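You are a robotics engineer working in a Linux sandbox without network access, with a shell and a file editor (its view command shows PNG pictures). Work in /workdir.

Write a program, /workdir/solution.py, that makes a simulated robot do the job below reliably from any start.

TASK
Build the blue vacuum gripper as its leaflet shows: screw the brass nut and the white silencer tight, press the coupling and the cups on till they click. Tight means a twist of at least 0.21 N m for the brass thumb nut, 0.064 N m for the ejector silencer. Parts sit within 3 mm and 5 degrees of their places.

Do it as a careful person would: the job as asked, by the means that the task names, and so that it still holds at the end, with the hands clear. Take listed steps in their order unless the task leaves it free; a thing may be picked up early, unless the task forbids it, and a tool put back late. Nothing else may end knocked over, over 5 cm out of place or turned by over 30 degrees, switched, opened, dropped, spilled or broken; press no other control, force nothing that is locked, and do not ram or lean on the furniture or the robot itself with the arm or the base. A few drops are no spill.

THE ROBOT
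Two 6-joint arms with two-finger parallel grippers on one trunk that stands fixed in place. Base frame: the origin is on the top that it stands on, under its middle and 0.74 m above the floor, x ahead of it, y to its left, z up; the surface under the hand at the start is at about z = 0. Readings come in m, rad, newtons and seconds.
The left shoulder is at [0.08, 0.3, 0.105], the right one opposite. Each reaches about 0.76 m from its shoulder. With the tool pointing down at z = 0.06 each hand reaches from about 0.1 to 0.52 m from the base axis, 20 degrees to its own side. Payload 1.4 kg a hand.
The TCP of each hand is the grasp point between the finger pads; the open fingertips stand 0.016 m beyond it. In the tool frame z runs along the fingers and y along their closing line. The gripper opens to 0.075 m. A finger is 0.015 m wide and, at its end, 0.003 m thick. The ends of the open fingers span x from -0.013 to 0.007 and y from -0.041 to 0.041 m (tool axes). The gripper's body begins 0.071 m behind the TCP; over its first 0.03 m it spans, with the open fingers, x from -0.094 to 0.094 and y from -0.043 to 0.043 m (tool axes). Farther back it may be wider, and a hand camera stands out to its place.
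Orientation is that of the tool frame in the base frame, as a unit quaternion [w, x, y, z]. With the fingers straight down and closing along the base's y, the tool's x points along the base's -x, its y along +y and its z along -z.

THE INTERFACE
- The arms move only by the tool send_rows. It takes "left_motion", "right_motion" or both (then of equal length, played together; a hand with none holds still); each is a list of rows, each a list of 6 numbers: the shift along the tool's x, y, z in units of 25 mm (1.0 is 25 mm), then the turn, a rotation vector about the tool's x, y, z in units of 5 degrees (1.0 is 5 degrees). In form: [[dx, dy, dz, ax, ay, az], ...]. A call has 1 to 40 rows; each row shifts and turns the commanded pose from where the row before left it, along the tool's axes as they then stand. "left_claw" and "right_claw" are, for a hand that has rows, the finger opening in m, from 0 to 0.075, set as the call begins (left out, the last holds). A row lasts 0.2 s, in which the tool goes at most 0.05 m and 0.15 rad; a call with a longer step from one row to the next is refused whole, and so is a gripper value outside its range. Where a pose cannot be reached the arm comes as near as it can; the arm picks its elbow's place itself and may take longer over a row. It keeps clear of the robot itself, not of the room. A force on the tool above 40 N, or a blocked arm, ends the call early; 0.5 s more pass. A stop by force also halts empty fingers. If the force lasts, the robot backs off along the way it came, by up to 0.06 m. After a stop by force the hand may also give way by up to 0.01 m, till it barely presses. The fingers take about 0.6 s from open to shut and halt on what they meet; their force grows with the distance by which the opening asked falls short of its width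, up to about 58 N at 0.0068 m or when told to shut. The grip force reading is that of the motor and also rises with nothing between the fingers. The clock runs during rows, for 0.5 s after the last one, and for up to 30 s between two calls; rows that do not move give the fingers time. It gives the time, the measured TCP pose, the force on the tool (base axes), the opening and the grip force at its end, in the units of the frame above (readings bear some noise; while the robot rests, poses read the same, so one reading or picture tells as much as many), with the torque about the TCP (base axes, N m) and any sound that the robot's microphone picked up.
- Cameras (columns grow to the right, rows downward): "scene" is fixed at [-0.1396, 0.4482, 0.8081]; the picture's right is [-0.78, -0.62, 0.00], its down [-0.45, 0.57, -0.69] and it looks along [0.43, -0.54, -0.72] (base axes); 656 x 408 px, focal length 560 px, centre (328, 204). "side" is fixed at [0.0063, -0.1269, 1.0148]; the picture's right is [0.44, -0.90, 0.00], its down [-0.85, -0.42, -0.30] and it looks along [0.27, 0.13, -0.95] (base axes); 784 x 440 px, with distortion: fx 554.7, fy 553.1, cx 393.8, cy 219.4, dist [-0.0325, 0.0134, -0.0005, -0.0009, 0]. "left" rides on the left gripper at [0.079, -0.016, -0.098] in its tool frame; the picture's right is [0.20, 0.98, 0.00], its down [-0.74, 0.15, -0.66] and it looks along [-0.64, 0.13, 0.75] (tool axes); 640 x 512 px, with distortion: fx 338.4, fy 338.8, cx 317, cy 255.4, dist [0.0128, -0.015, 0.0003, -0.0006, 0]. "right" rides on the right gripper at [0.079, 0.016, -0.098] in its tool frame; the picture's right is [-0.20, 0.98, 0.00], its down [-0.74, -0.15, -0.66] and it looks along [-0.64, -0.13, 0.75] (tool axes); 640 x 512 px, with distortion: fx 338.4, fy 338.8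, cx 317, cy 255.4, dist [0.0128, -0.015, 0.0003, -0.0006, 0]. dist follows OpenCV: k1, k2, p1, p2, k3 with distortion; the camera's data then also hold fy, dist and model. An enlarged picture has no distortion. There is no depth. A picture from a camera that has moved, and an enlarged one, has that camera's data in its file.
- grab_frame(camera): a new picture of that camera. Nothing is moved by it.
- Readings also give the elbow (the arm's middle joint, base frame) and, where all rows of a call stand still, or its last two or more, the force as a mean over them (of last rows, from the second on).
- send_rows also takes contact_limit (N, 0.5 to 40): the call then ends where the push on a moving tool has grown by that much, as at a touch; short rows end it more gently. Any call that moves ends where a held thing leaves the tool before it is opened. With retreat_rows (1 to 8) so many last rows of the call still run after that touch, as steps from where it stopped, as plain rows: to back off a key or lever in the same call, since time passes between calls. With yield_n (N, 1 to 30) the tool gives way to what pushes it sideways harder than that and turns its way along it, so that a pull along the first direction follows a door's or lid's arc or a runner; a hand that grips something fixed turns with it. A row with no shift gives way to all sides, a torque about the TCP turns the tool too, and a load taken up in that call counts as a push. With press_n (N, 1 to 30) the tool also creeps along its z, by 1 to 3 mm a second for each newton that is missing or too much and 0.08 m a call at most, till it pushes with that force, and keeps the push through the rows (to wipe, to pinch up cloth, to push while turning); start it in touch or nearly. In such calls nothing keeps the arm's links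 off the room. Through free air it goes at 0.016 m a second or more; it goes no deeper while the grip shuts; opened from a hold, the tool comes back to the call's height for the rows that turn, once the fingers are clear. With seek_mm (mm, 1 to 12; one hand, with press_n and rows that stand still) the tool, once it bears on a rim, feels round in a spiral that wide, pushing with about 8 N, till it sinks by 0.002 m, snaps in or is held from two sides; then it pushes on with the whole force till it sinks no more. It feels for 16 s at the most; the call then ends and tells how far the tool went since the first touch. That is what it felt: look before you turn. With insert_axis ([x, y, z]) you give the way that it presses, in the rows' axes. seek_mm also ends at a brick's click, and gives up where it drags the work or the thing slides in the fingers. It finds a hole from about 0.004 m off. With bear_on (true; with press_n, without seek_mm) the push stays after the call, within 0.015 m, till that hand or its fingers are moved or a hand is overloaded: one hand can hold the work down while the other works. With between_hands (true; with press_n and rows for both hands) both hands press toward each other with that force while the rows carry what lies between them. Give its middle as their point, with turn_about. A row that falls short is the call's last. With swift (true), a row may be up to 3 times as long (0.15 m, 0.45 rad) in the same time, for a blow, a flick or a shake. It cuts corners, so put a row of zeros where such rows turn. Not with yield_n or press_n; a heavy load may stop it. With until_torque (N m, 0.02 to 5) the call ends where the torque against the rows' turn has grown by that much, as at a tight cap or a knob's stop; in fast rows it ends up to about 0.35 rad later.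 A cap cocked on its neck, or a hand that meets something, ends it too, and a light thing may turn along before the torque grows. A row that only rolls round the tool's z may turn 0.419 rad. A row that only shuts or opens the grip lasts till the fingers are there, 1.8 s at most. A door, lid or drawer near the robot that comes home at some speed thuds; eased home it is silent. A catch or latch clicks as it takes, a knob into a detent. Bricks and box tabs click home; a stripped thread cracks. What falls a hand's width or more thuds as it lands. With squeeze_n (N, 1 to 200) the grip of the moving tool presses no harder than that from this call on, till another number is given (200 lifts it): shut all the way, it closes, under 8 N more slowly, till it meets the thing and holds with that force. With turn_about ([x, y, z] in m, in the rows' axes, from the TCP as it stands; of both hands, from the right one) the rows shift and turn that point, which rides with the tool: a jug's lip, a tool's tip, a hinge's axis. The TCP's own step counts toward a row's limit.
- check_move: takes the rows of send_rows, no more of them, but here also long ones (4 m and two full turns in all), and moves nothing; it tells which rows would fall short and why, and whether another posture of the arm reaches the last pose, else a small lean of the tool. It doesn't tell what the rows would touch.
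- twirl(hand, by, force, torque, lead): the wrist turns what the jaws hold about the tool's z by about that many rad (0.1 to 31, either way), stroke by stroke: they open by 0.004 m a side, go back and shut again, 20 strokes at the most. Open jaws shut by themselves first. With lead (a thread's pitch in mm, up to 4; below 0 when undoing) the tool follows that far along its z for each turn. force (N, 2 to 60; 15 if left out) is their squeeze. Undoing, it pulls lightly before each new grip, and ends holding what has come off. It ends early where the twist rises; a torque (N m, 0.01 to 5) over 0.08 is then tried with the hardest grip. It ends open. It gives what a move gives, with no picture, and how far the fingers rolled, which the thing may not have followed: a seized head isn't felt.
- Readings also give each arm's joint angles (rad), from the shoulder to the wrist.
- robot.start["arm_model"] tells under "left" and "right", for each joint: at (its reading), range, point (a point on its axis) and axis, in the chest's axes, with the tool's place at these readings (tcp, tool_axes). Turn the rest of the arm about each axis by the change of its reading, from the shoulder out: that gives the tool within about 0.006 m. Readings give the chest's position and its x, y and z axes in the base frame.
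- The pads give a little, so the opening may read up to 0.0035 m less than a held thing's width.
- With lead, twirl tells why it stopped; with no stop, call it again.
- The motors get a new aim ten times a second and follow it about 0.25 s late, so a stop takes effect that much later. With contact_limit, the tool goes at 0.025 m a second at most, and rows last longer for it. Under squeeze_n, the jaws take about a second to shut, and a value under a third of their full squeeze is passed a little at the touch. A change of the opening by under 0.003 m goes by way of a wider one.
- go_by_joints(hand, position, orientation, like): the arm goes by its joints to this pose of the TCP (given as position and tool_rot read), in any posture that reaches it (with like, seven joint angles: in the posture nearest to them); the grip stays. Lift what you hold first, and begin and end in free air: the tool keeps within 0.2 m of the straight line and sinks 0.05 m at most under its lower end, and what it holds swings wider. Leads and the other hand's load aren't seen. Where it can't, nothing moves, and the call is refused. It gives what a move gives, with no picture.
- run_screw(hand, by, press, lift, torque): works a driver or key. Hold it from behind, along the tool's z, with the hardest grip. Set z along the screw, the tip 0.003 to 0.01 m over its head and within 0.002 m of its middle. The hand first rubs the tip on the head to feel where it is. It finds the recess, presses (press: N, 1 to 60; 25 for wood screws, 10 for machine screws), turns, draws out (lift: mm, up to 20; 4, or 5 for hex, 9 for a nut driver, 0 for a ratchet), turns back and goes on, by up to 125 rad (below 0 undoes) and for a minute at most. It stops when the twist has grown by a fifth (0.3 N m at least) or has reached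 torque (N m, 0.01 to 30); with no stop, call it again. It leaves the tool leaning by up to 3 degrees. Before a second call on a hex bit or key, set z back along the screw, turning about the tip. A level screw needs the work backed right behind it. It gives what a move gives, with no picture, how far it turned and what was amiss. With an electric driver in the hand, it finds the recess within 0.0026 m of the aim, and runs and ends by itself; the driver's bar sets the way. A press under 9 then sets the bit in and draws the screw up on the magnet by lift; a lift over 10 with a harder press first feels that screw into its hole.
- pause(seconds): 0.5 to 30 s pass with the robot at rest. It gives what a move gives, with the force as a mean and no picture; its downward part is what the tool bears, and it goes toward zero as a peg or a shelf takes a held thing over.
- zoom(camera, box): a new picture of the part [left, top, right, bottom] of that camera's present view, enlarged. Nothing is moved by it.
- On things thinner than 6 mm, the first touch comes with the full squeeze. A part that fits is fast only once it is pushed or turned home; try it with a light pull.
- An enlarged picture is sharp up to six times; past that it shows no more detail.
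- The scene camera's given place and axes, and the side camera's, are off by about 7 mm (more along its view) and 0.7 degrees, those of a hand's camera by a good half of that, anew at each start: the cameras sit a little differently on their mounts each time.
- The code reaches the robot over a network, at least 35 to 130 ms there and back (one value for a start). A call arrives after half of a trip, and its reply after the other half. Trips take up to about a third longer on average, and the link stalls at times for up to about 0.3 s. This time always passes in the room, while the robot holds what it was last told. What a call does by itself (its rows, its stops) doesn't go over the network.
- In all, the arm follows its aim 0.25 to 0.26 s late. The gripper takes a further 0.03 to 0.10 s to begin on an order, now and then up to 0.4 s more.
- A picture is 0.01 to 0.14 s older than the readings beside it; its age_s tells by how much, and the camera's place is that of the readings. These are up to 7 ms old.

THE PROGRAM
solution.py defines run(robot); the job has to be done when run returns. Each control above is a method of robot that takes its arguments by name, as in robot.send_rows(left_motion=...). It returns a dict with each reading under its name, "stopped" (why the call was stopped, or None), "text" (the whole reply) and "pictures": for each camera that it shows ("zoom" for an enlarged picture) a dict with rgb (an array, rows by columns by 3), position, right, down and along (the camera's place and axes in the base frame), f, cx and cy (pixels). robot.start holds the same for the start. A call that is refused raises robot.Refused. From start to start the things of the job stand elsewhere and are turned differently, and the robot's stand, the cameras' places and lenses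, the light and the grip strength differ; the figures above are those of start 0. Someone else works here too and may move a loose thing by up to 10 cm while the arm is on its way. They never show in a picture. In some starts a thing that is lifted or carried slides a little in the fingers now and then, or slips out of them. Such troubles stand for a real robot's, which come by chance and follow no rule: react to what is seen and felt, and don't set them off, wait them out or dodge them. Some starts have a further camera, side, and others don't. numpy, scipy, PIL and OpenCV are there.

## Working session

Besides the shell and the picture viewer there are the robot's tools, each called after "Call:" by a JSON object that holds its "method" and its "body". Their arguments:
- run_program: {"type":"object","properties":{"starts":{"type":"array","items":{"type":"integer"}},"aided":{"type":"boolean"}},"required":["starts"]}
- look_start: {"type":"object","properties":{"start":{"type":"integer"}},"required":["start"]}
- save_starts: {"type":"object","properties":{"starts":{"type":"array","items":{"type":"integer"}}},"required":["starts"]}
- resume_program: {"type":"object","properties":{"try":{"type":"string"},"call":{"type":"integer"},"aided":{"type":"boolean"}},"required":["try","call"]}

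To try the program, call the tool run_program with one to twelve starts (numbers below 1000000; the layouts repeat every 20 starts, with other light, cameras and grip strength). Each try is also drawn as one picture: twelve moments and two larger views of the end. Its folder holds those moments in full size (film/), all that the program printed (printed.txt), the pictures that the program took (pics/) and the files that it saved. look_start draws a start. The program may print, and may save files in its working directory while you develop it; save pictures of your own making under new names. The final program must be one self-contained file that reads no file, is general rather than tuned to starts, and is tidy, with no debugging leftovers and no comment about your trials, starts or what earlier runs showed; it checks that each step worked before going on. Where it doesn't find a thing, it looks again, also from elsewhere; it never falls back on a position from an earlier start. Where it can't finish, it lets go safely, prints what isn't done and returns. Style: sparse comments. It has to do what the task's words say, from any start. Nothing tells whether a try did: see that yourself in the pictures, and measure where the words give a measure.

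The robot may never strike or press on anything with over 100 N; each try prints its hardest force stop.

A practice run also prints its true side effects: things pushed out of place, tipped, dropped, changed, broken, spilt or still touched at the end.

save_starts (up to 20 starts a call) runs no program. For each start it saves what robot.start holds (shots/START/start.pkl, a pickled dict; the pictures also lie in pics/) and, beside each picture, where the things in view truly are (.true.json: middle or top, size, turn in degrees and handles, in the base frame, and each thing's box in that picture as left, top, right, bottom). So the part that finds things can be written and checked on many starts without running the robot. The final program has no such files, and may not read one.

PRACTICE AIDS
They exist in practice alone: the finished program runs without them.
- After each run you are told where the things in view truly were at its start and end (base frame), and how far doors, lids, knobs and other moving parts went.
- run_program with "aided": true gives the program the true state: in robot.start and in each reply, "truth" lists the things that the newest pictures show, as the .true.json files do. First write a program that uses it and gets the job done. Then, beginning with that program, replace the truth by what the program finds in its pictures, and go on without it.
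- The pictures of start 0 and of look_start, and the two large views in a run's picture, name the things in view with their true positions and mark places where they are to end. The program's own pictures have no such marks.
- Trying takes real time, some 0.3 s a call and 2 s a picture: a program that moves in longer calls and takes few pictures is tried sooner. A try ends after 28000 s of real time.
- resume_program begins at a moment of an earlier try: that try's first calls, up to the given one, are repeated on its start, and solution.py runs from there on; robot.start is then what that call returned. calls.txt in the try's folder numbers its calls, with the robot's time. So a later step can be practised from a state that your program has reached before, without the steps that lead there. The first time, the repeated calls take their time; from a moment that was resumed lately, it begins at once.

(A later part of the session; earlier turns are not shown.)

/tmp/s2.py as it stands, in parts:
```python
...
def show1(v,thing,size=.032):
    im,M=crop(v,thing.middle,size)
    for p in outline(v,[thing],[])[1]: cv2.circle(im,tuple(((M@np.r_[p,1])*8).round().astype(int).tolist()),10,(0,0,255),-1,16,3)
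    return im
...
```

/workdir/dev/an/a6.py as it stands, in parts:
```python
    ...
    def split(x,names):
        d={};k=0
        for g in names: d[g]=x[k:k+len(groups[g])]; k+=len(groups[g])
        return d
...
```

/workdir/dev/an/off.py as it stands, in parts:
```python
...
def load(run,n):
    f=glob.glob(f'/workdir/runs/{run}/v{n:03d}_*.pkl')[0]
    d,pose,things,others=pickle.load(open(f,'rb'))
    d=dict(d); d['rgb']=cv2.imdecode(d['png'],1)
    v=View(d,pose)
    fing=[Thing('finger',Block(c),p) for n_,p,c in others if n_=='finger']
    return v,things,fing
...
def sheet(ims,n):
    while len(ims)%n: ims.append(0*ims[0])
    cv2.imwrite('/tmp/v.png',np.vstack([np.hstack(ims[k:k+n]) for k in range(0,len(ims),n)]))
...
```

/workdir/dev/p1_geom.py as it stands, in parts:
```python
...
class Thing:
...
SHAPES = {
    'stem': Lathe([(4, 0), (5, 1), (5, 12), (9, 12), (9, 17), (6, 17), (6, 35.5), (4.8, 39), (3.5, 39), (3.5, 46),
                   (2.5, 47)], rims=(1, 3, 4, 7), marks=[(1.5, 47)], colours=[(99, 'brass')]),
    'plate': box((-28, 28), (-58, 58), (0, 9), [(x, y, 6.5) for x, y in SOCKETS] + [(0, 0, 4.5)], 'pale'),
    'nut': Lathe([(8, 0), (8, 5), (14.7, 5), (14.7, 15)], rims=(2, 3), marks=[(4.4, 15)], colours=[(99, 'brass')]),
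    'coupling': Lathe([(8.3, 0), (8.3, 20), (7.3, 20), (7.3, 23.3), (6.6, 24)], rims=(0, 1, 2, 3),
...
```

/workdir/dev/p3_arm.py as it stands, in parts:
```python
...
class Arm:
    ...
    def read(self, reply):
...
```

```bash
cd /workdir; cat dev/p5_job.py; cat dev/x1.py; cat dev/debug.py; cat dev/build.py; cat dev/an/off.py
```

```text
# ---------------------------------------------------------------- the job

@dataclass
class Kind:
    grip: float  # height on the part where the pads close, mm
    width: float  # its width there, mm
    entry: float  # how far over its seat it first meets its mate, mm
    seats: list  # where its foot ends up on the body, mm
    push: float = 8  # how hard it is pressed home, N
    tilt: float = 31  # how far the hand may lean while fitting it, degrees


PART = {
    'stem': Kind(30, 12, 12, [(x, y, -12) for x, y in SOCKETS]),
    'plate': Kind(8.5, 56, 30, [(0, 0, 5)]),
    'nut': Kind(10.5, 29.4, 11, [(0, 0, 14)], tilt=1),
    'coupling': Kind(13, 16.6, 10, [(0, PORT_Y, 3)], 20),
    'silencer': Kind(19, 17, 8, [(0, -PORT_Y, 3)], tilt=1),
    'cup': Kind(19, 26, 8, [(x, y, 27) for x, y in SOCKETS], 20),
}
HOVER = 7 * MM


@dataclass
class Plan:
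    cost: float
    arm: Arm
    grasp: np.ndarray
    rise: float
    goal: np.ndarray
    seat: int = None


class Job(Bench):

    # -- planning

    def opening(self, name):
        return min(PART[name].width * MM + 14 * MM, WIDEST)

    def rate(self, arm, tools, rise, things, opening, load=None):
        """The cost of working at each of these tool poses, coming from that far above."""
        cost = np.full(len(tools), np.inf)
        q = arm.joints_for(shifted(tools[:, None], np.outer([0, 0.5, 1], UP) * rise), margin=0.04)
        ok = np.flatnonzero(reachable(q).all(1))
        if len(ok):
            gap = arm.gaps(q[ok], things, opening, load).min(1)
            spare = np.minimum(q[ok] - arm.limits[:, 0], arm.limits[:, 1] - q[ok]).min(1)
            cost[ok] = np.where(gap > 1.5 * MM, 12 * MM / gap.clip(MM, 14 * MM) + 0.15 * q[ok, 0, 5] ** 2
                                + 0.1 / spare.min(1).clip(0.04, 0.2), np.inf)
        return cost

    def grasps(self, thing, tilts):
        """Tool poses for taking the part where it lies."""
        point, axis = apply(thing.pose, UP * PART[thing.name].grip * MM), thing.pose[:3, 2]
        if thing.name == 'plate':
            yaws = heading(thing.pose) + np.array([-90, 90]) * DEG
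        elif abs(axis[2]) < 0.7:
            yaws = np.arctan2(axis[1], axis[0]) + np.array([0, np.pi])
        else:
            yaws = np.arange(-180, 180, 15) * DEG
        tools = hand_pose(point, *grid(yaws, np.array(tilts) * DEG)) @ frame(-PAD)
        low = apply(tools, finger_section(0))[..., 2].min(1)
        return shifted(tools, np.outer(np.maximum(1.5 * MM - low, 0), UP))

    def placings(self, name, target, hold):
        spins = np.array([0, np.pi]) if name == 'plate' else np.arange(0, 360, 15) * DEG
        return target @ spun(spins) @ inverse(hold)

    def seat_pose(self, name, seat):
        return self.body @ frame(np.array(PART[name].seats[seat]) * MM)

    def free_seats(self, name):
        return [k for k in range(len(PART[name].seats)) if not any(
            thing.name == name and flat_distance(self.body @ thing.pose, self.seat_pose(name, k)) < 10 * MM
            for thing in self.fitted)]

    def best_placing(self, arm, name, hold, seats):
        """The cheapest (cost, tool pose, seat) for fitting a part that is held so."""
        kind, options = PART[name], []
        for seat in seats:
            tools = self.placings(name, self.seat_pose(name, seat), hold)
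            cost = self.rate(arm, tools, kind.entry * MM + HOVER, self.obstacles(arm), kind.width * MM + 8 * MM)
            options.append((cost.min(), tools[cost.argmin()], seat))
        return min(options, key=lambda option: option[0])

    def plan(self, thing):
        """The best way to take a part straight to a seat, or None."""
        kind, best = PART[thing.name], None
        for arm in self.arms:
            for tilt in (0, 10, 20, 30):
                if tilt > kind.tilt or best is not None and best.cost < 2 + tilt / 10:
                    continue
                tools = self.grasps(thing, [tilt])
                rise = thing.top + 10 * MM - apply(tools[0], finger_section(0))[:, 2].min()
                things = [other for other in self.obstacles(arm, thing) if other.name not in ('arm', 'finger', 'camera')]
                cost = self.rate(arm, tools, rise, things, self.opening(thing.name))
                if np.isfinite(cost.min()):
                    grasp = tools[cost.argmin()]
                    more, goal, seat = self.best_placing(arm, thing.name, inverse(grasp) @ thing.pose, self.free_seats(thing.name))
                    total = cost.min() + more + tilt / 10
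                    if np.isfinite(total) and (best is None or total < best.cost):
                        best = Plan(total, arm, grasp, rise, goal, seat)
        return best

    # -- taking a part

    def refine(self, arm, thing):
        """Fits a resting part in an enlarged picture; false if it isn't there."""
        view = arm.look(thing.middle, 2 * thing.shape.reach + 0.025)
        others = arm.fingers() + [other for other in self.fixtures() + self.loose if other is not thing]
        turn = 6 * DEG if thing.name == 'plate' or 0.5 < lean(thing.pose) < 2.6 else 1e-4
        spread = (5 * MM, 5 * MM, 2 * MM, 0.7 * DEG, 0.7 * DEG, turn)
        fit = fit_pose([view], [thing], others, 6 * MM, spread, 3 * MM if turn > DEG else 1.5 * MM)
        fit = fit_pose([view], [thing.at(fit.pose)], others, 0, spread, 1 * MM)
        show(view, 'part', [thing.at(fit.pose)], others, f'{fit.support:.2f}')  #D
        note('part', thing.name, round(fit.support, 2), fit.count, fit.pose[:3, 3], difference(fit.pose, thing.pose) * 1e3, 'axis', fit.pose[:2, 2] * 1e3)  #D
        if fit.support > 0.4:
            thing.pose, thing.score = fit.pose, 4.0
        return fit.support > 0.4

    def pick(self, thing, plan):
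        arm, opening = plan.arm, self.opening(thing.name)
        hold = inverse(plan.grasp) @ thing.pose
        self.park(self.other(arm))
        self.travel(arm, arm.joints_for(shifted(plan.grasp, UP * plan.rise)), opening)
        before = thing.middle
        self.observe(arm, arm.look())
        if thing not in self.loose or norm(thing.middle - before) > 15 * MM or not self.refine(arm, thing):
            raise Trouble(f'the {thing.name} is not where it was seen')
        grasp = thing.pose @ inverse(hold)
        if thing.name != 'plate':
            grasp = shifted(plan.grasp, thing.middle - before)
        arm.settle(shifted(grasp, UP * plan.rise), 2.5 * MM, 2)
        arm.move(shifted(grasp, UP * 3 * MM), step=0.012)
        arm.settle(grasp, 1.2 * MM, 2)
        note('in tool', difference(inverse(arm.tool()) @ thing.pose, hold) * 1e3)  #D
        arm.grip(0, 25, wait=7)
        if abs(arm.width - PART[thing.name].width * MM + 1.5 * MM) > 3.5 * MM:
            arm.grip(opening)
            arm.move(shifted(grasp, UP * plan.rise))
            raise Trouble(f'the fingers missed the {thing.name}')
        hold = inverse(arm.tool()) @ thing.pose
        self.loose.remove(thing)
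        arm.held = thing.at(self.centred(thing.name, hold))
        arm.move(shifted(arm.tool(), UP * 0.02), step=0.01)
        self.see_held(arm, arm.look(apply(arm.tool(), arm.held.middle), 2 * thing.shape.reach + 0.02))

    def centred(self, name, hold):
        """The pose in the hand that the closing pads leave a part in."""
        point = apply(hold, UP * PART[name].grip * MM)
        if name == 'plate':
            turn = swing(hold[:3, 0], SIDEWAYS * np.sign(hold[1, 0])) @ hold[:3, :3]
        else:
            axis = unit(hold[:3, 2] * [1, 0, 1])
            turn = np.c_[cross(SIDEWAYS, axis), SIDEWAYS, axis]
        return frame(point * [1, 0, 1], turn) @ frame(-UP * PART[name].grip * MM)

    def see_held(self, arm, view):
        """Fits the held part in a picture, in the tool frame."""
        world, view.pose = view.pose, inverse(arm.tool()) @ view.pose
        fingers = arm.fingers(frame())
        spread = (2 * MM, 0.3 * MM, 2 * MM, 0.5 * DEG, 3 * DEG, 0.3 * DEG)
        fit = fit_pose([view], [arm.held], fingers, 0, spread, 1.5 * MM)
        show(view, 'held', [arm.held.at(fit.pose)], fingers, f'{fit.support:.2f}')  #D
        note('held', arm.held.name, round(fit.support, 2), fit.count, fit.pose[:3, 3], difference(fit.pose, arm.held.pose) * 1e3, 'axis', fit.pose[:2, 2] * 1e3)  #D
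        view.pose = world
        if fit.support > 0.4:
            arm.held = arm.held.at(fit.pose)
        return fit.support > 0.4

    # -- fitting a part

    def sight_seat(self, arm, seat):
        """Looks at the held part and the body together; gives the tool pose that seats the part."""
        name = arm.held.name
        local = frame(np.array(PART[name].seats[seat]) * MM)
        if name == 'plate':
            view = arm.look()
        else:
            view = arm.look(apply(self.body @ local, UP * (PART[name].entry + 5) * MM), 0.1)
        self.see_held(arm, view)
        seen = self.body @ local
        if self.sight_body(arm, view, [arm.held.at(arm.tool() @ arm.held.pose)]) is not None:
            arm.calibrate(self.body)
            seen = arm.camera() @ arm.sightings[-1][1] @ local
        part = arm.tool() @ arm.held.pose
        spin = heading(inverse(self.body) @ part)
        spin = np.round(spin / np.pi) * np.pi if name == 'plate' else spin
        nominal = apply(self.body, local[:3, 3])
        target = frame((seen[:3, 3] + nominal) / 2, self.body[:3, :3]) @ spun(spin)
        note('align', name, difference(part, target) * 1e3, 'seen-nominal', seen[:3, 3] - nominal)  #D
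        return target @ inverse(arm.held.pose)

    def peck(self, arm, goal, entry, depth):
        """Sets the held part down lightly on its mate; gives how far it went in."""
        over, under = shifted(goal, UP * (entry + 2 * MM)), shifted(goal, UP * (entry - depth))
        arm.ease(steps(arm.tool(), over, 2) + [over] * 2 + steps(over, under, 6) + [under] * 2, (2.1, 0.9), touching=True)
        return entry - self.miss(arm, goal)[2]

    def miss(self, arm, goal):
        return apply(arm.tool(), arm.held.pose[:3, 3]) - apply(goal, arm.held.pose[:3, 3])

    def release(self, arm, rise):
        arm.grip(min(arm.width + 9 * MM, WIDEST), wait=3)
        arm.held = None
        arm.move(shifted(arm.tool(), UP * rise), step=0.012)

    def inspect(self, arm, name, seat):
        """How the part lies on its seat: its pose in the body's frame and the fit's support."""
        local = frame(np.array(PART[name].seats[seat]) * MM)
        thing = Thing(name, SHAPES[name], self.body @ local)
        view = arm.look(thing.middle, 0.15 if name == 'plate' else 0.085)
        body = self.sight_body(arm, view, [thing])
        body = self.body if body is None else body
        others = arm.fingers() + placed(BODY[:1] + self.fitted, body)
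        fit = fit_pose([view], [thing.at(body @ local)], others, 4 * MM, (1 * MM, 1 * MM, 5 * MM, 2 * DEG, 2 * DEG, DEG), 1.5 * MM)
        show(view, 'fitted', [thing.at(fit.pose)], others, f'{fit.support:.2f}')  #D
        note('FITTED', name, seat, round(fit.support, 2), difference(inverse(body) @ fit.pose, local) * 1e3)  #D
        return inverse(body) @ fit.pose, fit.support

    def fit_part(self, name):
        mark(self, name)  #D
        self.survey(lambda: self.count(name) >= len(PART[name].seats))
        plans = [(self.plan(thing), thing) for thing in self.loose if thing.name == name]
        note('plans', [(round(p.cost, 1), p.arm.side, round(180 - lean(p.grasp) / DEG), p.seat) if p else None for p, _ in plans])  #D
        plan, thing = max([pair for pair in plans if pair[0]], key=lambda pair: pair[0].cost)
        arm, kind = plan.arm, PART[name]
        self.pick(thing, plan)
        _, goal, seat = self.best_placing(arm, name, arm.held.pose, [plan.seat])
        over = shifted(goal, UP * (kind.entry * MM + HOVER))
        if name == 'plate':
            self.travel(arm, arm.joints_for(over @ frame([-0.065, 0, -0.01])))
            self.sight_seat(arm, seat)
        self.travel(arm, arm.joints_for(over))
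        goal = self.sight_seat(arm, seat)
        arm.settle(shifted(goal, UP * (kind.entry + 4) * MM), 1 * MM, 1)
        goal = self.sight_seat(arm, seat)
        self.now = (arm, name, seat, goal)
        mark(self, 'aligned')  #D
        self.mate(arm, name, seat, goal)

    def mate(self, arm, name, seat, goal):
        kind = PART[name]
        ahead = unit((arm.tool()[:3, 3] - arm.camera()[:3, 3]) * [1, 1, 0])
        for k, (a, b) in enumerate([(0, 0), (0, 0), (1.3, 0), (-1.3, 0), (0, 1.3), (0, -1.3), (2.5, 0), (-2.5, 0)]):
            sunk = self.peck(arm, shifted(goal, (a * ahead + b * cross(UP, ahead)) * MM), kind.entry * MM, 7 * MM)
            note('peck', name, k, sunk * 1e3, self.miss(arm, goal), 'F', arm.force * 1.0)  #D
            if sunk > 3.5 * MM or name not in ('stem', 'plate') and k >= 2:
                break
        if name in ('nut', 'silencer'):
            self.now = (arm, name, seat, goal)
            mark(self, 'pecked')  #D
            return self.screw(arm, name, seat, goal)
        count = int(kind.entry / 3) + 2
        arm.ease(steps(arm.tool(), goal, count) + [goal] * 3, (1.8, 0.9), np.linspace(0, 3, count + 3), touching=True)
        note('down', name, self.miss(arm, goal), 'F', arm.force * 1.0)  #D
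        if name in ('cup', 'coupling'):
            self.sight_seat(arm, seat)
            for force in (6, 10, 14, 18, 23, 28):
                arm.ease([goal] * 4, (1, 0.5), force, touching=True)
                note('press', force, difference(arm.tool(), goal) * 1e3, 'F', arm.force * 1.0, [k for k in arm.reply if 'sound' in k or 'hear' in k])  #D
                if 'click' in arm.reply['text']:
                    break
            self.sight_seat(arm, seat)
        arm.ease([arm.tool()] * 4, (1.5, 0.5), touching=True)
        self.release(arm, 0.03)
        pose, support = self.inspect(arm, name, seat)
        self.fitted.append(Thing(name, SHAPES[name], frame(np.array(kind.seats[seat]) * MM)))

    def screw(self, arm, name, seat, goal):
        raise Trouble('stop here')


def run(robot):
    job = Job(robot)
    job.start()
    want = dict(stem=4, cup=4, plate=1, nut=1, coupling=1, silencer=1, rack=1)
    print(job.survey(lambda: all(job.count(k) >= n for k, n in want.items())))
    resumed(job)


def resumed(job):
    for name in ['stem', 'plate', 'nut', 'coupling', 'silencer', 'cup']:
        while job.free_seats(name):
            job.fit_part(name)


def screw(self, arm, name, seat, goal):
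    self.sight_seat(arm, seat)
    for k in range(5):
        arm.read(arm.robot.twirl(hand=arm.side, by=12 if k else 6, force=15, torque=0.28 if name == 'nut' else 0.08, lead=1.25))
        arm.lost_aim()
        note('twirl', difference(arm.tool(), goal) * 1e3, 'w', arm.width * 1e3, 'M', arm.moment, arm.reply['stopped'])
        arm.held = None
        self.inspect(arm, name, seat)
        if arm.reply['stopped']: break
    arm.move(shifted(arm.tool(), UP * 0.03), step=0.012)
    self.inspect(arm, name, seat)
    self.fitted.append(Thing(name, SHAPES[name], frame(np.array(PART[name].seats[seat]) * MM)))
Job.screw = screw

def resumed(job):
    for name in ['coupling', 'silencer', 'stem', 'plate', 'nut', 'cup']:
        for k in PART[name].seats:
            try:
                job.fit_part(name)
            except Exception:
                import traceback; note('FAIL', traceback.format_exc()[-300:])
                if any(arm.held for arm in job.arms): return


# ---- debugging
import time as _time, pickle as _pickle, os as _os
np.set_printoptions(precision=1, suppress=True, linewidth=250)
_state = dict(n=0, t=0.0, calls=0, truth=None)
def note(*a, level=0):
    with open('log.txt', 'a') as f:
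        f.write(f"{'  ' * level}[{_state['t']:.0f} #{_state['calls']}] " + ' '.join(
            (np.array2string(x * 1e3) + 'mm' if x.shape == (3,) and np.abs(x).max() < 0.8 and a[0] != '  moved' and a[0] != '  eased' and a[0] != 'F' and a[0] != '  grip' else np.array2string(x, precision=2 if np.abs(x).max() < 1.5 else 1)) if isinstance(x, np.ndarray) else f'{x:.3g}' if isinstance(x, float) else str(x) for x in a) + '\n')
_View = View.__init__
def _init(s, picture, pose=None):
    _View(s, picture, pose); s.pic = picture
View.__init__ = _init
def show(view, tag, things=(), others=(), text='', free=None, joined=False):
    im = (255 * (view.pic['rgb'][:, :, ::-1] / 255.) ** .7).astype(np.uint8).copy()
    if free is not None: im[~free] = im[~free] * 0.6 + np.array([40, 0, 40])
    for group in ([list(things)] if tag in ('body',) else [[t] for t in things]):
        if group:
            for p in outline(view, group, others)[1]: cv2.circle(im, tuple((p * 8).round().astype(int).tolist()), 6, (0, 0, 255), -1, 16, 3)
    _state['n'] += 1
    cv2.putText(im, f"{_state['n']} #{_state['calls']} {tag} {text}", (4, 24), 0, .8, (255, 0, 255), 2)
    cv2.imwrite(f"v{_state['n']:03d}_{tag}.jpg", im, [1, 88])
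    if KEEP:
        d = {k: v for k, v in view.pic.items() if k != 'rgb'}; d['png'] = cv2.imencode('.webp', view.pic['rgb'], [64, 97])[1]
        _pickle.dump((d, view.pose, [(t.name, t.pose) for t in things], [(t.name, t.pose, t.shape.corners if t.name == 'finger' else None) for t in others]), open(f"v{_state['n']:03d}_{tag}.pkl", 'wb'))
KEEP = True
class Spy:
    def __init__(s, robot): s._r = robot; s.start = robot.start; s.Refused = robot.Refused
    def __getattr__(s, name):
        def call(**k):
            r = getattr(s._r, name)(**k); _state['calls'] += 1; _state['t'] = r.get('t', _state['t'])
            if 'truth' in r: _state['truth'] = r['truth']
            with open('texts.txt', 'a') as f: f.write(f"#{_state['calls']} {name} { {a: (len(b) if a.endswith('motion') else b) for a, b in k.items()} } " + ' | '.join(l for l in r.get('text', '').split('\n') if not l.startswith(('left_', 'right_', 'chest', 't:'))) [:700] + '\n')
            return r
        return call
class _P(_pickle.Pickler):
    def persistent_id(s, o):
        if isinstance(o, Spy): return ('robot',)
        if isinstance(o, type) and globals().get(o.__name__) is o and o.__module__ == Job.__module__: return ('class', o.__name__)
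        for k, v in SHAPES.items():
            if o is v: return ('shape', k)
        if isinstance(o, np.ndarray) and o.size > 400000: return ('none',)
def mark(job, tag):
    with open(f"ck_{_state['calls']}_{tag}.pkl", 'wb') as f: _P(f).dump(job)
    note('MARK', tag)
def _load(data, robot):
    import io
    class U(_pickle.Unpickler):
        def persistent_load(s, p):
            return robot if p[0] == 'robot' else globals()[p[1]] if p[0] == 'class' else SHAPES[p[1]] if p[0] == 'shape' else None
    return U(io.BytesIO(data)).load()
Arm.__hash__ = lambda s: id(s) >> 4
_run = run
_RESUME = None
def run(robot):
    t = _time.process_time()
    try:
        if _RESUME:
            import base64, zlib
            _state['calls'] = _RESUME[0]
            resumed(_load(zlib.decompress(base64.b85decode(_RESUME[1])), Spy(robot)))
        else: _run(Spy(robot))
    except Exception:
        import traceback; note(traceback.format_exc()); print(traceback.format_exc()[-500:])
    note('cpu', _time.process_time() - t)
import sys,re,glob,base64,zlib
args=sys.argv[1:]
parts=['p1_geom','p2_vision','p3_arm','p4_cell','p5_job']
s=''.join(open(f'/workdir/dev/{p}.py').read() for p in parts+[a for a in args if a!='final' and ':' not in a])
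if 'final' in args: s=''.join(l for l in s.splitlines(True) if not l.rstrip().endswith('#D'))
else: s+=open('/workdir/dev/debug.py').read()
for a in args:
    if ':' in a:
        run,n=a.split(':'); f=glob.glob(f'/workdir/runs/{run}/ck_{n}_*.pkl')[0]
        s+=f'_RESUME = ({n}, {base64.b85encode(zlib.compress(open(f,"rb").read()))!r})\n'
compile(s,'solution.py','exec')
open('/workdir/solution.py','w').write(s); print(len(s.splitlines()),'lines',len(s))
import pickle,os,sys,glob,cv2,numpy as np
os.chdir('/tmp')
exec(open('/workdir/solution.py').read())
KEEP=False
def load(run,n):
    f=glob.glob(f'/workdir/runs/{run}/v{n:03d}_*.pkl')[0]
    d,pose,things,others=pickle.load(open(f,'rb'))
    d=dict(d); d['rgb']=cv2.imdecode(d['png'],1)
    v=View(d,pose)
    fing=[Thing('finger',Block(c),p) for n_,p,c in others if n_=='finger']
    return v,things,fing
def draw(v,things,others=(),z=1,box=None,joined=False):
    im=(255*(v.pic['rgb'][:,:,::-1]/255.)**.7).astype(np.uint8).copy()
    im=cv2.resize(im,None,fx=z,fy=z,interpolation=cv2.INTER_CUBIC)
    P=[]
    for g in ([things] if joined else [[t] for t in things]):
        for p in outline(v,g,others)[1]:
            P.append(p); cv2.circle(im,tuple((((p+.5)*z-.5)*8).round().astype(int).tolist()),10,(0,0,255),-1,16,3)
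    if box and P:
        c=((np.min(P,0)+np.max(P,0))/2*z); im=cv2.getRectSubPix(im,(box,box),tuple(c.tolist()))
    return im
def sheet(ims,n):
    while len(ims)%n: ims.append(0*ims[0])
    cv2.imwrite('/tmp/v.png',np.vstack([np.hstack(ims[k:k+n]) for k in range(0,len(ims),n)]))
def ck(run,n):
    return _load(open(glob.glob(f"/workdir/runs/{run}/ck_{n}_*.pkl")[0],"rb").read(),None)
def fit_shape(make,p0,steps,cases,rounds=4):
    """cases: (view, pose, others, spread)"""
    p=np.array(p0,float); poses=[c[1] for c in cases]
    def score(p,keep=False):
        sh=make(p); tot=0
        for i,(v,_,o,sp) in enumerate(cases):
            f=fit_pose([v],[Thing('x',sh,poses[i])],o,0,sp,0.8*MM)
            if keep: poses[i]=f.pose
            _,px,nr=outline(v,[Thing('x',sh,f.pose)],o)
            c=norm(sample(v.signal,(px+nr)[None])-sample(v.signal,(px-nr)[None]))[0]
            tot+=(c/(c+.7)).mean()
        return tot/len(cases)
    best=score(p,True)
    for r in range(rounds):
        for k,s in enumerate(steps):
            for d in (1,-1):
                while s:
                    q=p.copy(); q[k]+=d*s/(1+r)
                    sc=score(q)
                    if sc>best+1e-4: p=q; best=max(sc,score(p,True))
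                    else: break
        print(r,round(best,3),np.round(p,2).tolist(),flush=True)
    return p,poses
```

```bash
cd /workdir; cat /tmp/s1.py; echo ------; cat /tmp/s2.py; echo -----; ls runs/016_start1 | head -120 | tr '\n' ' '; grep -v '^  ' runs/016_start1/log.txt | cut -c1-190 | sed -n 1,90p; nproc
```

```text
exec(open('/workdir/dev/an/off.py').read())
def make(p):
    a,b,c,d,rp,rs,rt,ch,rc=p
    return Lathe([(rp-1,0),(rp,1),(rp,a),(9,a),(9,b),(rs,b),(rs,c),(rc,d),(rt,d),(rt,47-ch),(rt-ch,47)],rims=(0,1,3,4,7,10),marks=[(1.5,47)])
sp=(5*MM,5*MM,5*MM,.05,.05,.05)
cases=[]
for n,foot,tip in ((47,(500,225),(330,372)),(79,(305,240),(555,55))):
    v,th,f=load('010_start0',n)
    k=v.size[0]/640
    A=v.on_level(np.array(foot)*k,0.0555); B=v.on_level(np.array(tip)*k,0.048)
    print(norm(A-B))
    pose=frame(A,swing(UP,unit(B-A)))
    oth=f+([Thing('stem',SHAPES['stem'],th[0][1])] if n==47 else [])
    sh=make([12,18,36,39,5,6,3.5,1,4.8])
    for r in (3,2,1): pose=fit_pose([v],[Thing('x',sh,pose)],oth,2*MM,sp,r*MM).pose
    cases.append((v,pose,oth,sp))
for n in (23,24,34,50,66,63,47):
    v,th,f=load('010_start0',n); cases.append((v,th[0][1],f,(5*MM,5*MM,5*MM,.02,.02,.02)))
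p,poses=fit_shape(make,[12,18,36,39,5,6,3.5,1,4.8],[.6]*4+[.2]*3+[.3,.3],cases,3)
for q in poses: print(q[:3,3]*1e3,q[:2,2]*1e3)
sheet([draw(c[0],[Thing('x',make(p),q)],c[2],2,600) for c,q in list(zip(cases,poses))[:6]],3)
------
exec(open('/workdir/dev/an/off.py').read())
def crop(v,P,size,z=560):
    c=v.pixel(P); s=size*v.scale(P)
    im=(255*(v.pic['rgb'][:,:,::-1]/255.)**.6).astype(np.uint8)
    k=z/s; M=np.array([[k,0,z/2-k*c[0]],[0,k,z/2-k*c[1]]])
    return cv2.warpAffine(im,M,(z,z),flags=cv2.INTER_CUBIC),M
def show1(v,thing,size=.032):
    im,M=crop(v,thing.middle,size)
    for p in outline(v,[thing],[])[1]: cv2.circle(im,tuple(((M@np.r_[p,1])*8).round().astype(int).tolist()),10,(0,0,255),-1,16,3)
    return im
if __name__=='__main__':
  ims=[]
  C={1:[],2:[],3:[]}
  for run in ('016_start4','016_start1','014_start0','014_start1'):
    for f in sorted(glob.glob(f'/workdir/runs/{run}/v*_body.pkl')):
        n=int(f.split('/')[-1][1:4])
        if n>(30 if run[2]=='6' else 200): continue
        v,th,fi=load(run,n)
        for k in (1,2,3):
            t=BODY[k].at(th[k][1]); P=apply(t.pose,t.shape.corners)
            if v.shows(v.pixel(P),5).all() and not hidden(P[::5],v.eye,fi,3*MM).any(): C[k].append((v.scale(t.middle)*MM*(1-unit(v.eye-t.middle)[2]**2)**.5,run,n,t,v))
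  for k in (2,3):
    C[k].sort(key=lambda c:-c[0]); print([(round(c[0],1),c[1],c[2]) for c in C[k][:8]])
    ims+=[show1(c[4],c[3]) for c in C[k][:3]]
  sheet(ims,3)
-----
calls.txt ck_102_aligned.pkl ck_108_stem.pkl ck_123_aligned.pkl ck_130_stem.pkl ck_146_aligned.pkl ck_152_stem.pkl ck_166_aligned.pkl ck_174_plate.pkl ck_177_nut.pkl ck_180_cup.pkl ck_196_aligned.pkl ck_212_cup.pkl ck_227_aligned.pkl ck_243_cup.pkl ck_259_aligned.pkl ck_275_cup.pkl ck_27_coupling.pkl ck_45_aligned.pkl ck_61_silencer.pkl ck_78_aligned.pkl ck_81_pecked.pkl ck_86_stem.pkl film film.png log.txt pics printed.txt solution.py texts.txt v001_find.jpg v001_find.pkl v002_seat.jpg v002_seat.pkl v003_body.jpg v003_body.pkl v004_body.jpg v004_body.pkl v005_observe.jpg v005_observe.pkl v006_body.jpg v006_body.pkl v007_observe.jpg v007_observe.pkl v008_seat.jpg v008_seat.pkl v009_body.jpg v009_body.pkl v010_observe.jpg v010_observe.pkl v011_body.jpg v011_body.pkl v012_observe.jpg v012_observe.pkl v013_body.jpg v013_body.pkl v014_observe.jpg v014_observe.pkl v015_observe.jpg v015_observe.pkl v016_observe.jpg v016_observe.pkl v017_part.jpg v017_part.pkl v018_held.jpg v018_held.pkl v019_held.jpg v019_held.pkl v020_body.jpg v020_body.pkl v021_held.jpg v021_held.pkl v022_body.jpg v022_body.pkl v023_held.jpg v023_held.pkl v024_body.jpg v024_body.pkl v025_held.jpg v025_held.pkl v026_body.jpg v026_body.pkl v027_body.jpg v027_body.pkl v028_fitted.jpg v028_fitted.pkl v029_observe.jpg v029_observe.pkl v030_part.jpg v030_part.pkl v031_held.jpg v031_held.pkl v032_held.jpg v032_held.pkl v033_body.jpg v033_body.pkl v034_held.jpg v034_held.pkl v035_body.jpg v035_body.pkl v036_held.jpg v036_held.pkl v037_body.jpg v037_body.pkl v038_body.jpg v038_body.pkl v039_fitted.jpg v039_fitted.pkl v040_body.jpg v040_body.pkl v041_fitted.jpg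 v041_fitted.pkl v042_observe.jpg v042_observe.pkl v043_part.jpg v043_part.pkl v044_held.jpg v044_held.pkl v045_held.jpg v045_held.pkl [8 #7] seat right [ 0.2 -5.7  0.5  0.3  1.5  0.6] 0.889
[8 #8] body right 0.71 208 [  2.2 -11.3   6.4  42.3  22.2  40.9]
[13 #10] body right 0.84 315 [-1.8  0.4  1.1  0.4  5.5 -2.3]
[13 #11] observe right 673 ['rac0', 'pla0', 'cup0', 'nut0', 'ste0', 'ste0', 'cou0']
[22 #13] body right 0.86 313 [-0.6 -0.6 -0.5 -2.6  6.2  0.9]
[22 #14] observe right 634 ['rac0', 'pla0', 'cup0', 'nut0', 'ste0', 'ste0', 'cou0']
[22 #14] calibrated right [  0.2  -7.9   6.    8.1  29.2 -47.9   0.    0.   -0.4  -1.8  -3.7   0.    0.3  -5.8   0.5  -0.3   1.3   0.1] [341.4 -55.2  45.2   0.8   9.2 -12.5]
[38 #17] seat left [-2.6  3.8  4.1  1.9  0.9 -2.2] 0.908
[38 #18] body left 0.91 350 [ -4.9  -5.4   2.4 -12.   10.9 -21. ]
[38 #19] observe left 587 ['rac0', 'pla0', 'cup0', 'nut0', 'ste0', 'ste0', 'cou0', 'cup0']
[48 #21] body left 0.87 298 [-0.8 -0.7 -0.2 -2.  -0.4  0.4]
[48 #22] observe left 554 ['rac0', 'pla0', 'cup0', 'nut0', 'ste0', 'ste0', 'cou0', 'cup0', 'ste0', 'ste0']
[58 #24] body left 0.9 305 [-0.7 -0.6  1.5  2.3 -0.5  2.4]
[58 #25] observe left 516 ['rac0', 'pla0', 'cup0', 'nut0', 'ste0', 'ste0', 'cou0', 'cup0', 'ste0', 'ste0']
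[58 #25] calibrated left [ 2.8 -6.5  9.   4.9 14.  21.1  1.4  0.3 -0.5  4.8 -3.9 -0.2 -2.6  3.7  4.2  1.1  0.7 -2.7] [341.4 -55.2  45.2   0.8   9.2 -12.5]
[68 #27] observe left 345 ['rac0', 'pla0', 'cup0', 'nut0', 'ste0', 'ste0', 'cou0', 'cup0', 'ste0', 'ste0', 'sil0', 'cup0', 'cup0']
[68 #27] MARK coupling
[68 #27] plans [(np.float64(4.8), 'left', 0, 0)]
[78 #30] observe left 333 ['rac0', 'pla0', 'cup0', 'nut0', 'ste0', 'ste0', 'cou0', 'cup0', 'ste0', 'ste0', 'sil0', 'cup0', 'cup0']
[78 #31] part coupling 0.64 91 [447.1  13.2   1.7]mm [-0.6 -1.   1.7  7.3  2.5 -0. ] axis [ 2.5 -7.3]
[95 #36] in tool [ 0.1 -0.7 -0.5 -2.8 -6.8 -0.8]
[99 #39] held coupling 0.42 33 [ 0.7 -0.  21.2]mm [-0.3 -0.  -0.4 -0.1 -2.5 -0. ] axis [ 9.3 -0.1]
[106 #43] held coupling 0.39 31 [-0.1 -0.1 21.3]mm [-0.7 -0.1  0.1 -1.5 21.8  0. ] axis [-12.5  -1.6]
[106 #43] body left 0.81 85 [-1.9  0.6 -0.7 -3.8 -0.2 -0.1]
[106 #43] align coupling [ 0.6 -0.8 19.1 -3.2 -3.3  0. ] seen-nominal [-0.6  0.  -0.4]mm
[109 #45] held coupling 0.49 42 [-0.9 -0.1 21.6]mm [-1.5 -0.1  0.4 -0.4 -1.2 -0. ] axis [10.5 -0.5]
[109 #45] body left 0.77 77 [-0.5 -0.6  0.2 -5.9 -5.8 -1.3]
[109 #45] align coupling [ 1.5  0.6 13.7  1.  -3.  -0. ] seen-nominal [-0.3 -0.3 -0.3]mm
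[109 #45] MARK aligned
[112 #46] peck coupling 0 -2.82 [ 1.  -0.6 12.8]mm F [-0.3  1.1  2.8]
[115 #47] peck coupling 1 -2.71 [ 1.7 -0.7 12.7]mm F [ 3.8 -3.6  6.1]
[118 #48] peck coupling 2 -2.41 [ 3.4 -0.7 12.4]mm F [ 1.  -1.1  5.3]
[120 #49] down coupling [ 3.2 -1.1 11.9]mm F [ 1.1 -1.   9.1]
[120 #50] held coupling 0.61 59 [-1.6 -0.2 22.7]mm [-0.7 -0.1  1.1 -3.4  5.6 -0. ] axis [ 4.9 -4. ]
[120 #50] body left 0.79 83 [-1.2 -0.6 -0.4 -5.9  3.6 -2.7]
[120 #50] align coupling [  4.5  -0.9  11.1 -13.3 -14.    0. ] seen-nominal [-0.7 -0.4 -0.8]mm
[122 #51] press 6 [  2.9  -0.7  11.9 -17.1 -21.9  -7.7] F [1.  1.6 8.7] []
[124 #52] press 10 [  4.1   0.4  10.9 -17.1 -25.9  -3.7] F [-0.3  0.7 13.9] []
[125 #53] press 14 [  3.4   0.1  10.3 -15.1 -26.   -3.8] F [-1.3  1.4 15.1] []
[127 #54] press 18 [  8.7   0.1  -2.6  -1.2 -37.9  -2. ] F [-0.4  2.8 13.3] []
[128 #55] press 23 [  9.9   0.1  -5.4   4.8 -36.   -2.1] F [ 0.9  0.7 19.9] []
[130 #56] press 28 [  9.3   0.7  -7.9  10.8 -30.1  -2.2] F [ 2.2 -0.9 22.9] []
[130 #57] held coupling 0.28 25 [-2.2 -0.2 22.8]mm [-0.6 -0.   0.1  0.4 11.7 -0. ] axis [-6.8 -3.5]
[130 #57] body left 0.77 92 [-2.   1.2 -4.3  1.9 11.3 -4.7]
[130 #57] align coupling [ 11.9  -0.1  -7.2  13.5 -26.4   0. ] seen-nominal [-1.5  1.1 -4. ]mm
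[134 #61] body left 0.72 69 [  1.1   1.4  -1.    3.4 -14.    6.7]
[134 #61] FITTED coupling 0 0.25 [-1.  -0.3 -0.4  3.8  0.9 -0. ]
[134 #61] MARK silencer
[134 #61] plans [(np.float64(3.2), 'right', 0, 0)]
[143 #64] observe right 309 ['rac0', 'pla0', 'cup0', 'nut0', 'ste0', 'ste0', 'cup0', 'ste0', 'ste0', 'sil0', 'cup0', 'cup0']
[143 #65] part silencer 0.6 73 [131.5  52.9   1.9]mm [-0.5 -0.6  1.9  4.   8.   0. ] axis [ 8. -4.]
[163 #69] in tool [ -0.2   0.2   0.5 -11.   -4.3  -1.3]
[167 #72] held silencer 0.72 48 [ 0.7 -0.2 27.9]mm [ 0.1 -0.2 -0.6 -3.4 23.4  0. ] axis [-21.9  -3.4]
[173 #76] held silencer 0.67 45 [ 0.6 -0.2 28. ]mm [-0.07 -0.04  0.07 -1.13 -0.72  0.01] axis [-21.1  -4.5]
[173 #76] body right 0.82 89 [ 0.3  1.6 -0.7 -0.9 -6.   2.1]
[173 #76] align silencer [-0.8 -1.1 14.7  3.   3.6 -0. ] seen-nominal [ 0.1  0.8 -0.5]mm
[177 #78] held silencer 0.64 42 [ 0.7 -0.3 28.1]mm [ 0.  -0.   0.1 -0.7  2.6  0. ] axis [-23.7  -5.2]
[177 #78] body right 0.83 91 [ 0.6  0.1 -0.7 -1.7 -6.3 -0.5]
[177 #78] align silencer [-1.   0.2 11.9  4.1  2.8 -0. ] seen-nominal [ 0.4  0.  -0.5]mm
[177 #78] MARK aligned
[180 #79] peck silencer 0 3.01 [0.  0.7 5. ]mm F [1.5 1.1 1.6]
[183 #80] peck silencer 1 2.49 [-0.4  0.7  5.5]mm F [0.7 0.4 1.4]
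[186 #81] peck silencer 2 3.6 [1.2 1.3 4.4]mm F [-2.8 -1.7  0.3]
[186 #81] MARK pecked
[186 #82] held silencer 0.67 45 [ 0.7 -0.2 28.2]mm [-0.02  0.02  0.1  -0.71  1.39  0.01] axis [-25.1  -5.9]
[186 #82] body right 0.86 94 [ 0.3 -0.2 -0.5 -3.7 -7.1  0.2]
[186 #82] align silencer [ 1.7  0.8  4.   4.3 -3.6 -0. ] seen-nominal [ 0.3 -0.1 -0.1]mm
[217 #83] twirl [   2.2    0.2    2.     2.6   -1.9 -336.9] w 74.9 M [  0.   0. -80.]mm the twist at the wrist rose to the torque asked for
[217 #84] body right 0.79 77 [-0.9  0.   0.7  1.8  4.8  1.8]
[217 #84] FITTED silencer 0 0.84 [  0.4  -0.1   3.9  -5.6 -30.9   0. ]
[219 #86] body right 0.67 70 [-0.59 -0.35  0.09  0.89  0.68 -0.43]
[219 #86] FITTED silencer 0 0.75 [  0.3  -0.5   4.1  -2.9 -17.5   0. ]
[219 #86] MARK stem
[219 #86] plans [(np.float64(3.4), 'right', 0, 3), (np.float64(3.0), 'right', 0, 3), (np.float64(3.0), 'right', 0, 3), (np.float64(3.0), 'right', 0, 3)]
[227 #88] observe right 300 ['rac0', 'pla0', 'cup0', 'nut0', 'ste0', 'ste0', 'cup0', 'ste0', 'ste0', 'cup0', 'cup0']
[227 #89] part stem 0.89 125 [437.7 -37.8  -0.1]mm [ 4.   0.8 -0.1 -7.2 10.6  0. ] axis [10.6  7.2]
[241 #93] in tool [ -0.5   1.1  -0.5 -11.8   0.1   3.4]
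[245 #96] held stem 0.93 67 [ 0.8  0.1 38. ]mm [ 0.2  0.1 -0.6 -4.8  1.1  0. ] axis [-1.1 -4.8]
[252 #100] held stem 0.89 64 [ 0.8  0.1 37.9]mm [ 0.1  0.  -0.1 -0.3 -2.1 -0. ] axis [ 1.  -5.1]
[252 #100] body right 0.84 117 [ 0.6 -0.2  0.5  3.1  2.1  0.1]
[252 #100] align stem [-0.  -0.4 18.6 -1.7  1.5  0. ] seen-nominal [ 0.6 -0.1  0.2]mm
[255 #102] held stem 0.82 61 [ 0.8  0.2 37.9]mm [-0.03  0.05  0.    0.13  0.34  0.  ] axis [ 0.7 -5. ]
[255 #102] body right 0.88 124 [-0.1 -0.   0.2  4.4 -0.   1.9]
[255 #102] align stem [ 1.3  0.5 16.7  3.3 -5.5 -0. ] seen-nominal [-0. -0. -0.]mm
[255 #102] MARK aligned
[259 #103] peck stem 0 5.61 [-0.2  0.2  6.4]mm F [-0.9  0.1  0.3]
[261 #104] down stem [-0.7  0.   0.4]mm F [-0.8 -0.9  3.5]
[265 #108] body right 0.91 70 [-0.5 -0.5  0.4 -1.3  2.9 -0.9]
[265 #108] FITTED stem 3 0.85 [-0.3 -0.1 -0.2 -2.1  2.  -0. ]
[265 #108] MARK stem
2
```

```bash
cd /workdir/runs; for d in 007_* 008_* 014_* 016_*; do echo $d $(stat -c %y $d/v001*.jpg | cut -c12-19) $(stat -c %y $d/log.txt | cut -c12-19) $(tail -1 $d/log.txt) pics=$(ls $d/pics/*.png | wc -l); done; grep -v '^  ' 016_start1/log.txt | cut -c1-170 | sed -n '128,150p'; df -h /workdir | tail -1; du -sh /workdir/runs
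```

```text
007_start1 pics=0
007_start2 pics=0
007_start6 pics=0
007_start7 pics=0
007_start8 pics=0
007_start9 pics=0
008_start1 pics=0
008_start2 pics=0
008_start6 pics=0
008_start7 pics=0
008_start8 pics=0
008_start9 pics=0
014_start0 17:39:08 17:49:02 [416 #163] cpu 122 pics=61
014_start1 17:39:09 17:49:24 [410 #166] cpu 100 pics=59
016_start1 18:01:37 18:19:22 [598 #275] cpu 186 pics=86
016_start4 18:01:35 18:22:22 [684 #295] cpu 241 pics=91
[351 #155] part stem 0.82 115 [209.6 -59.3   2.4]mm [ 0.4 -0.9  2.4  1.3 10.7 -0. ] axis [10.7 -1.3]
[361 #158] in tool [  0.2   0.   -0.3 -10.6   4.   -1.4]
[365 #161] held stem 0.78 61 [ 1.7  0.1 38.1]mm [ 0.82  0.08 -0.69 -1.45  0.12  0.  ] axis [-4.2 -1.4]
[373 #164] held stem 0.88 68 [ 2.   0.1 37.9]mm [ 0.3  0.1 -0.3 -1.4  1.5  0. ] axis [-5.7 -2.8]
[373 #164] body right 0.66 84 [-0.8  1.1 -0.4 -2.6 -3.6  0. ]
[373 #164] align stem [-3.1 -0.3 19.4  3.1 -6.1 -0. ] seen-nominal [-0.5  0.9 -0.4]mm
[376 #166] held stem 0.87 68 [ 2.   0.2 37.7]mm [-0.    0.03 -0.12 -0.53 -0.81  0.  ] axis [-4.9 -3.4]
[376 #166] body right 0.68 91 [-0.2  0.  -0.7 -2.2  3.1 -0.8]
[376 #166] align stem [ 0.7  2.3 16.6  3.8 -1.3 -0. ] seen-nominal [-0.2 -0.  -0.8]mm
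[376 #166] MARK aligned
[380 #167] peck stem 0 -0.167 [ 1.4  1.8 12.2]mm F [-5.2 -3.9  0.1]
[383 #168] peck stem 1 -0.522 [ 1.5  0.9 12.5]mm F [2.2 1.  4.3]
[386 #169] peck stem 2 4.64 [ 0.6 -0.7  7.4]mm F [600. 300. 600.]mm
[388 #170] down stem [ 0.8 -0.6  0.3]mm F [3.4 2.  4.8]
[392 #174] body right 0.73 76 [-0.8 -0.6  0.2  4.9 12.1  4.6]
[392 #174] FITTED stem 0 0.9 [ 0.5 -0.  -0.6 -6.3 -9.9 -0.1]
[392 #174] MARK plate
[392 #174] plans [(np.float64(5.2), 'right', 0, 0)]
[398 #177] observe right 284 ['rac0', 'cup0', 'nut0', 'cup0', 'cup0', 'cup0']
[398 #177] FAIL ob.fit_part(name)
<run_path>.Trouble: the plate is not where it was seen

[398 #177] MARK nut
/dev/vda        252G  2.1G   80G   3% /
497M	/workdir/runsstat: cannot statx '007_start1/v001*.jpg': No such file or directory
stat: cannot statx '007_start1/log.txt': No such file or directory
tail: cannot open '007_start1/log.txt' for reading: No such file or directory
ls: cannot access '007_start1/pics/*.png': No such file or directory
stat: cannot statx '007_start2/v001*.jpg': No such file or directory
stat: cannot statx '007_start2/log.txt': No such file or directory
tail: cannot open '007_start2/log.txt' for reading: No such file or directory
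ls: cannot access '007_start2/pics/*.png': No such file or directory
stat: cannot statx '007_start6/v001*.jpg': No such file or directory
stat: cannot statx '007_start6/log.txt': No such file or directory
tail: cannot open '007_start6/log.txt' for reading: No such file or directory
ls: cannot access '007_start6/pics/*.png': No such file or directory
stat: cannot statx '007_start7/v001*.jpg': No such file or directory
stat: cannot statx '007_start7/log.txt': No such file or directory
tail: cannot open '007_start7/log.txt' for reading: No such file or directory
ls: cannot access '007_start7/pics/*.png': No such file or directory
stat: cannot statx '007_start8/v001*.jpg': No such file or directory
stat: cannot statx '007_start8/log.txt': No such file or directory
tail: cannot open '007_start8/log.txt' for reading: No such file or directory
ls: cannot access '007_start8/pics/*.png': No such file or directory
stat: cannot statx '007_start9/v001*.jpg': No such file or directory
stat: cannot statx '007_start9/log.txt': No such file or directory
tail: cannot open '007_start9/log.txt' for reading: No such file or directory
ls: cannot access '007_start9/pics/*.png': No such file or directory
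stat: cannot statx '008_start1/v001*.jpg': No such file or directory
stat: cannot statx '008_start1/log.txt': No such file or directory
tail: cannot open '008_start1/log.txt' for reading: No such file or directory
ls: cannot access '008_start1/pics/*.png': No such file or directory
stat: cannot statx '008_start2/v001*.jpg': No such file or directory
stat: cannot statx '008_start2/log.txt': No such file or directory
tail: cannot open '008_start2/log.txt' for reading: No such file or directory
ls: cannot access '008_start2/pics/*.png': No such file or directory
stat: cannot statx '008_start6/v001*.jpg': No such file or directory
stat: cannot statx '008_start6/log.txt': No such file or directory
tail: cannot open '008_start6/log.txt' for reading: No such file or directory
ls: cannot access '008_start6/pics/*.png': No such file or directory
stat: cannot statx '008_start7/v001*.jpg': No such file or directory
stat: cannot statx '008_start7/log.txt': No such file or directory
tail: cannot open '008_start7/log.txt' for reading: No such file or directory
ls: cannot access '008_start7/pics/*.png': No such file or directory
stat: cannot statx '008_start8/v001*.jpg': No such file or directory
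stat: cannot statx '008_start8/log.txt': No such file or directory
tail: cannot open '008_start8/log.txt' for reading: No such file or directory
ls: cannot access '008_start8/pics/*.png': No such file or directory
stat: cannot statx '008_start9/v001*.jpg': No such file or directory
stat: cannot statx '008_start9/log.txt': No such file or directory
tail: cannot open '008_start9/log.txt' for reading: No such file or directory
ls: cannot access '008_start9/pics/*.png': No such file or directory
```

```bash
cd /workdir; cat > /tmp/s3.py <<'E'
exec(open('/tmp/s2.py').read().split("if __name__")[0])
C={}
for run in ('016_start4','016_start1','014_start0','014_start1','015_start1'):
    for f in sorted(glob.glob(f'/workdir/runs/{run}/v*.pkl')):
        tag=f.split('_')[-1][:-4]
        if tag not in ('part','held','fitted'): continue
        d,pose,things,others=pickle.load(open(f,'rb'))
        if things[0][0] in ('coupling','silencer','nut','plate'): C.setdefault(things[0][0],[]).append((run,int(f.split('/')[-1][1:4]),tag))
for k,v in C.items(): print(k,v)
E
python /tmp/s3.py
```

```text
coupling [('016_start4', 30, 'part'), ('016_start4', 31, 'held'), ('016_start4', 32, 'held'), ('016_start4', 34, 'held'), ('016_start4', 36, 'held'), ('016_start4', 38, 'held'), ('016_start4', 41, 'fitted'), ('016_start1', 17, 'part'), ('016_start1', 18, 'held'), ('016_start1', 19, 'held'), ('016_start1', 21, 'held'), ('016_start1', 23, 'held'), ('016_start1', 25, 'held'), ('016_start1', 28, 'fitted')]
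silencer [('016_start1', 30, 'part'), ('016_start1', 31, 'held'), ('016_start1', 32, 'held'), ('016_start1', 34, 'held'), ('016_start1', 36, 'held'), ('016_start1', 39, 'fitted'), ('016_start1', 41, 'fitted')]
nut [('016_start1', 80, 'part')]
plate [('014_start1', 67, 'part'), ('014_start1', 68, 'part'), ('014_start1', 69, 'held'), ('014_start1', 70, 'held')]
```

```bash
cd /workdir; cat > /tmp/s4.py <<'E'
exec(open('/tmp/s2.py').read().split("if __name__")[0])
ims=[]
for run,n in (('016_start4',30),('016_start1',17),('016_start4',31),('016_start4',41),('016_start1',30),('016_start1',31),('016_start1',39),('016_start1',80)):
    v,th,f=load(run,n); t=Thing(th[0][0],SHAPES[th[0][0]],th[0][1])
    if n==31: v.pose=v.pose
    im=show1(v,t,.042); ims.append(cv2.resize(im,(450,450),interpolation=cv2.INTER_AREA))
sheet(ims,4)
E
python /tmp/s4.py
```

```text
(no output)
```

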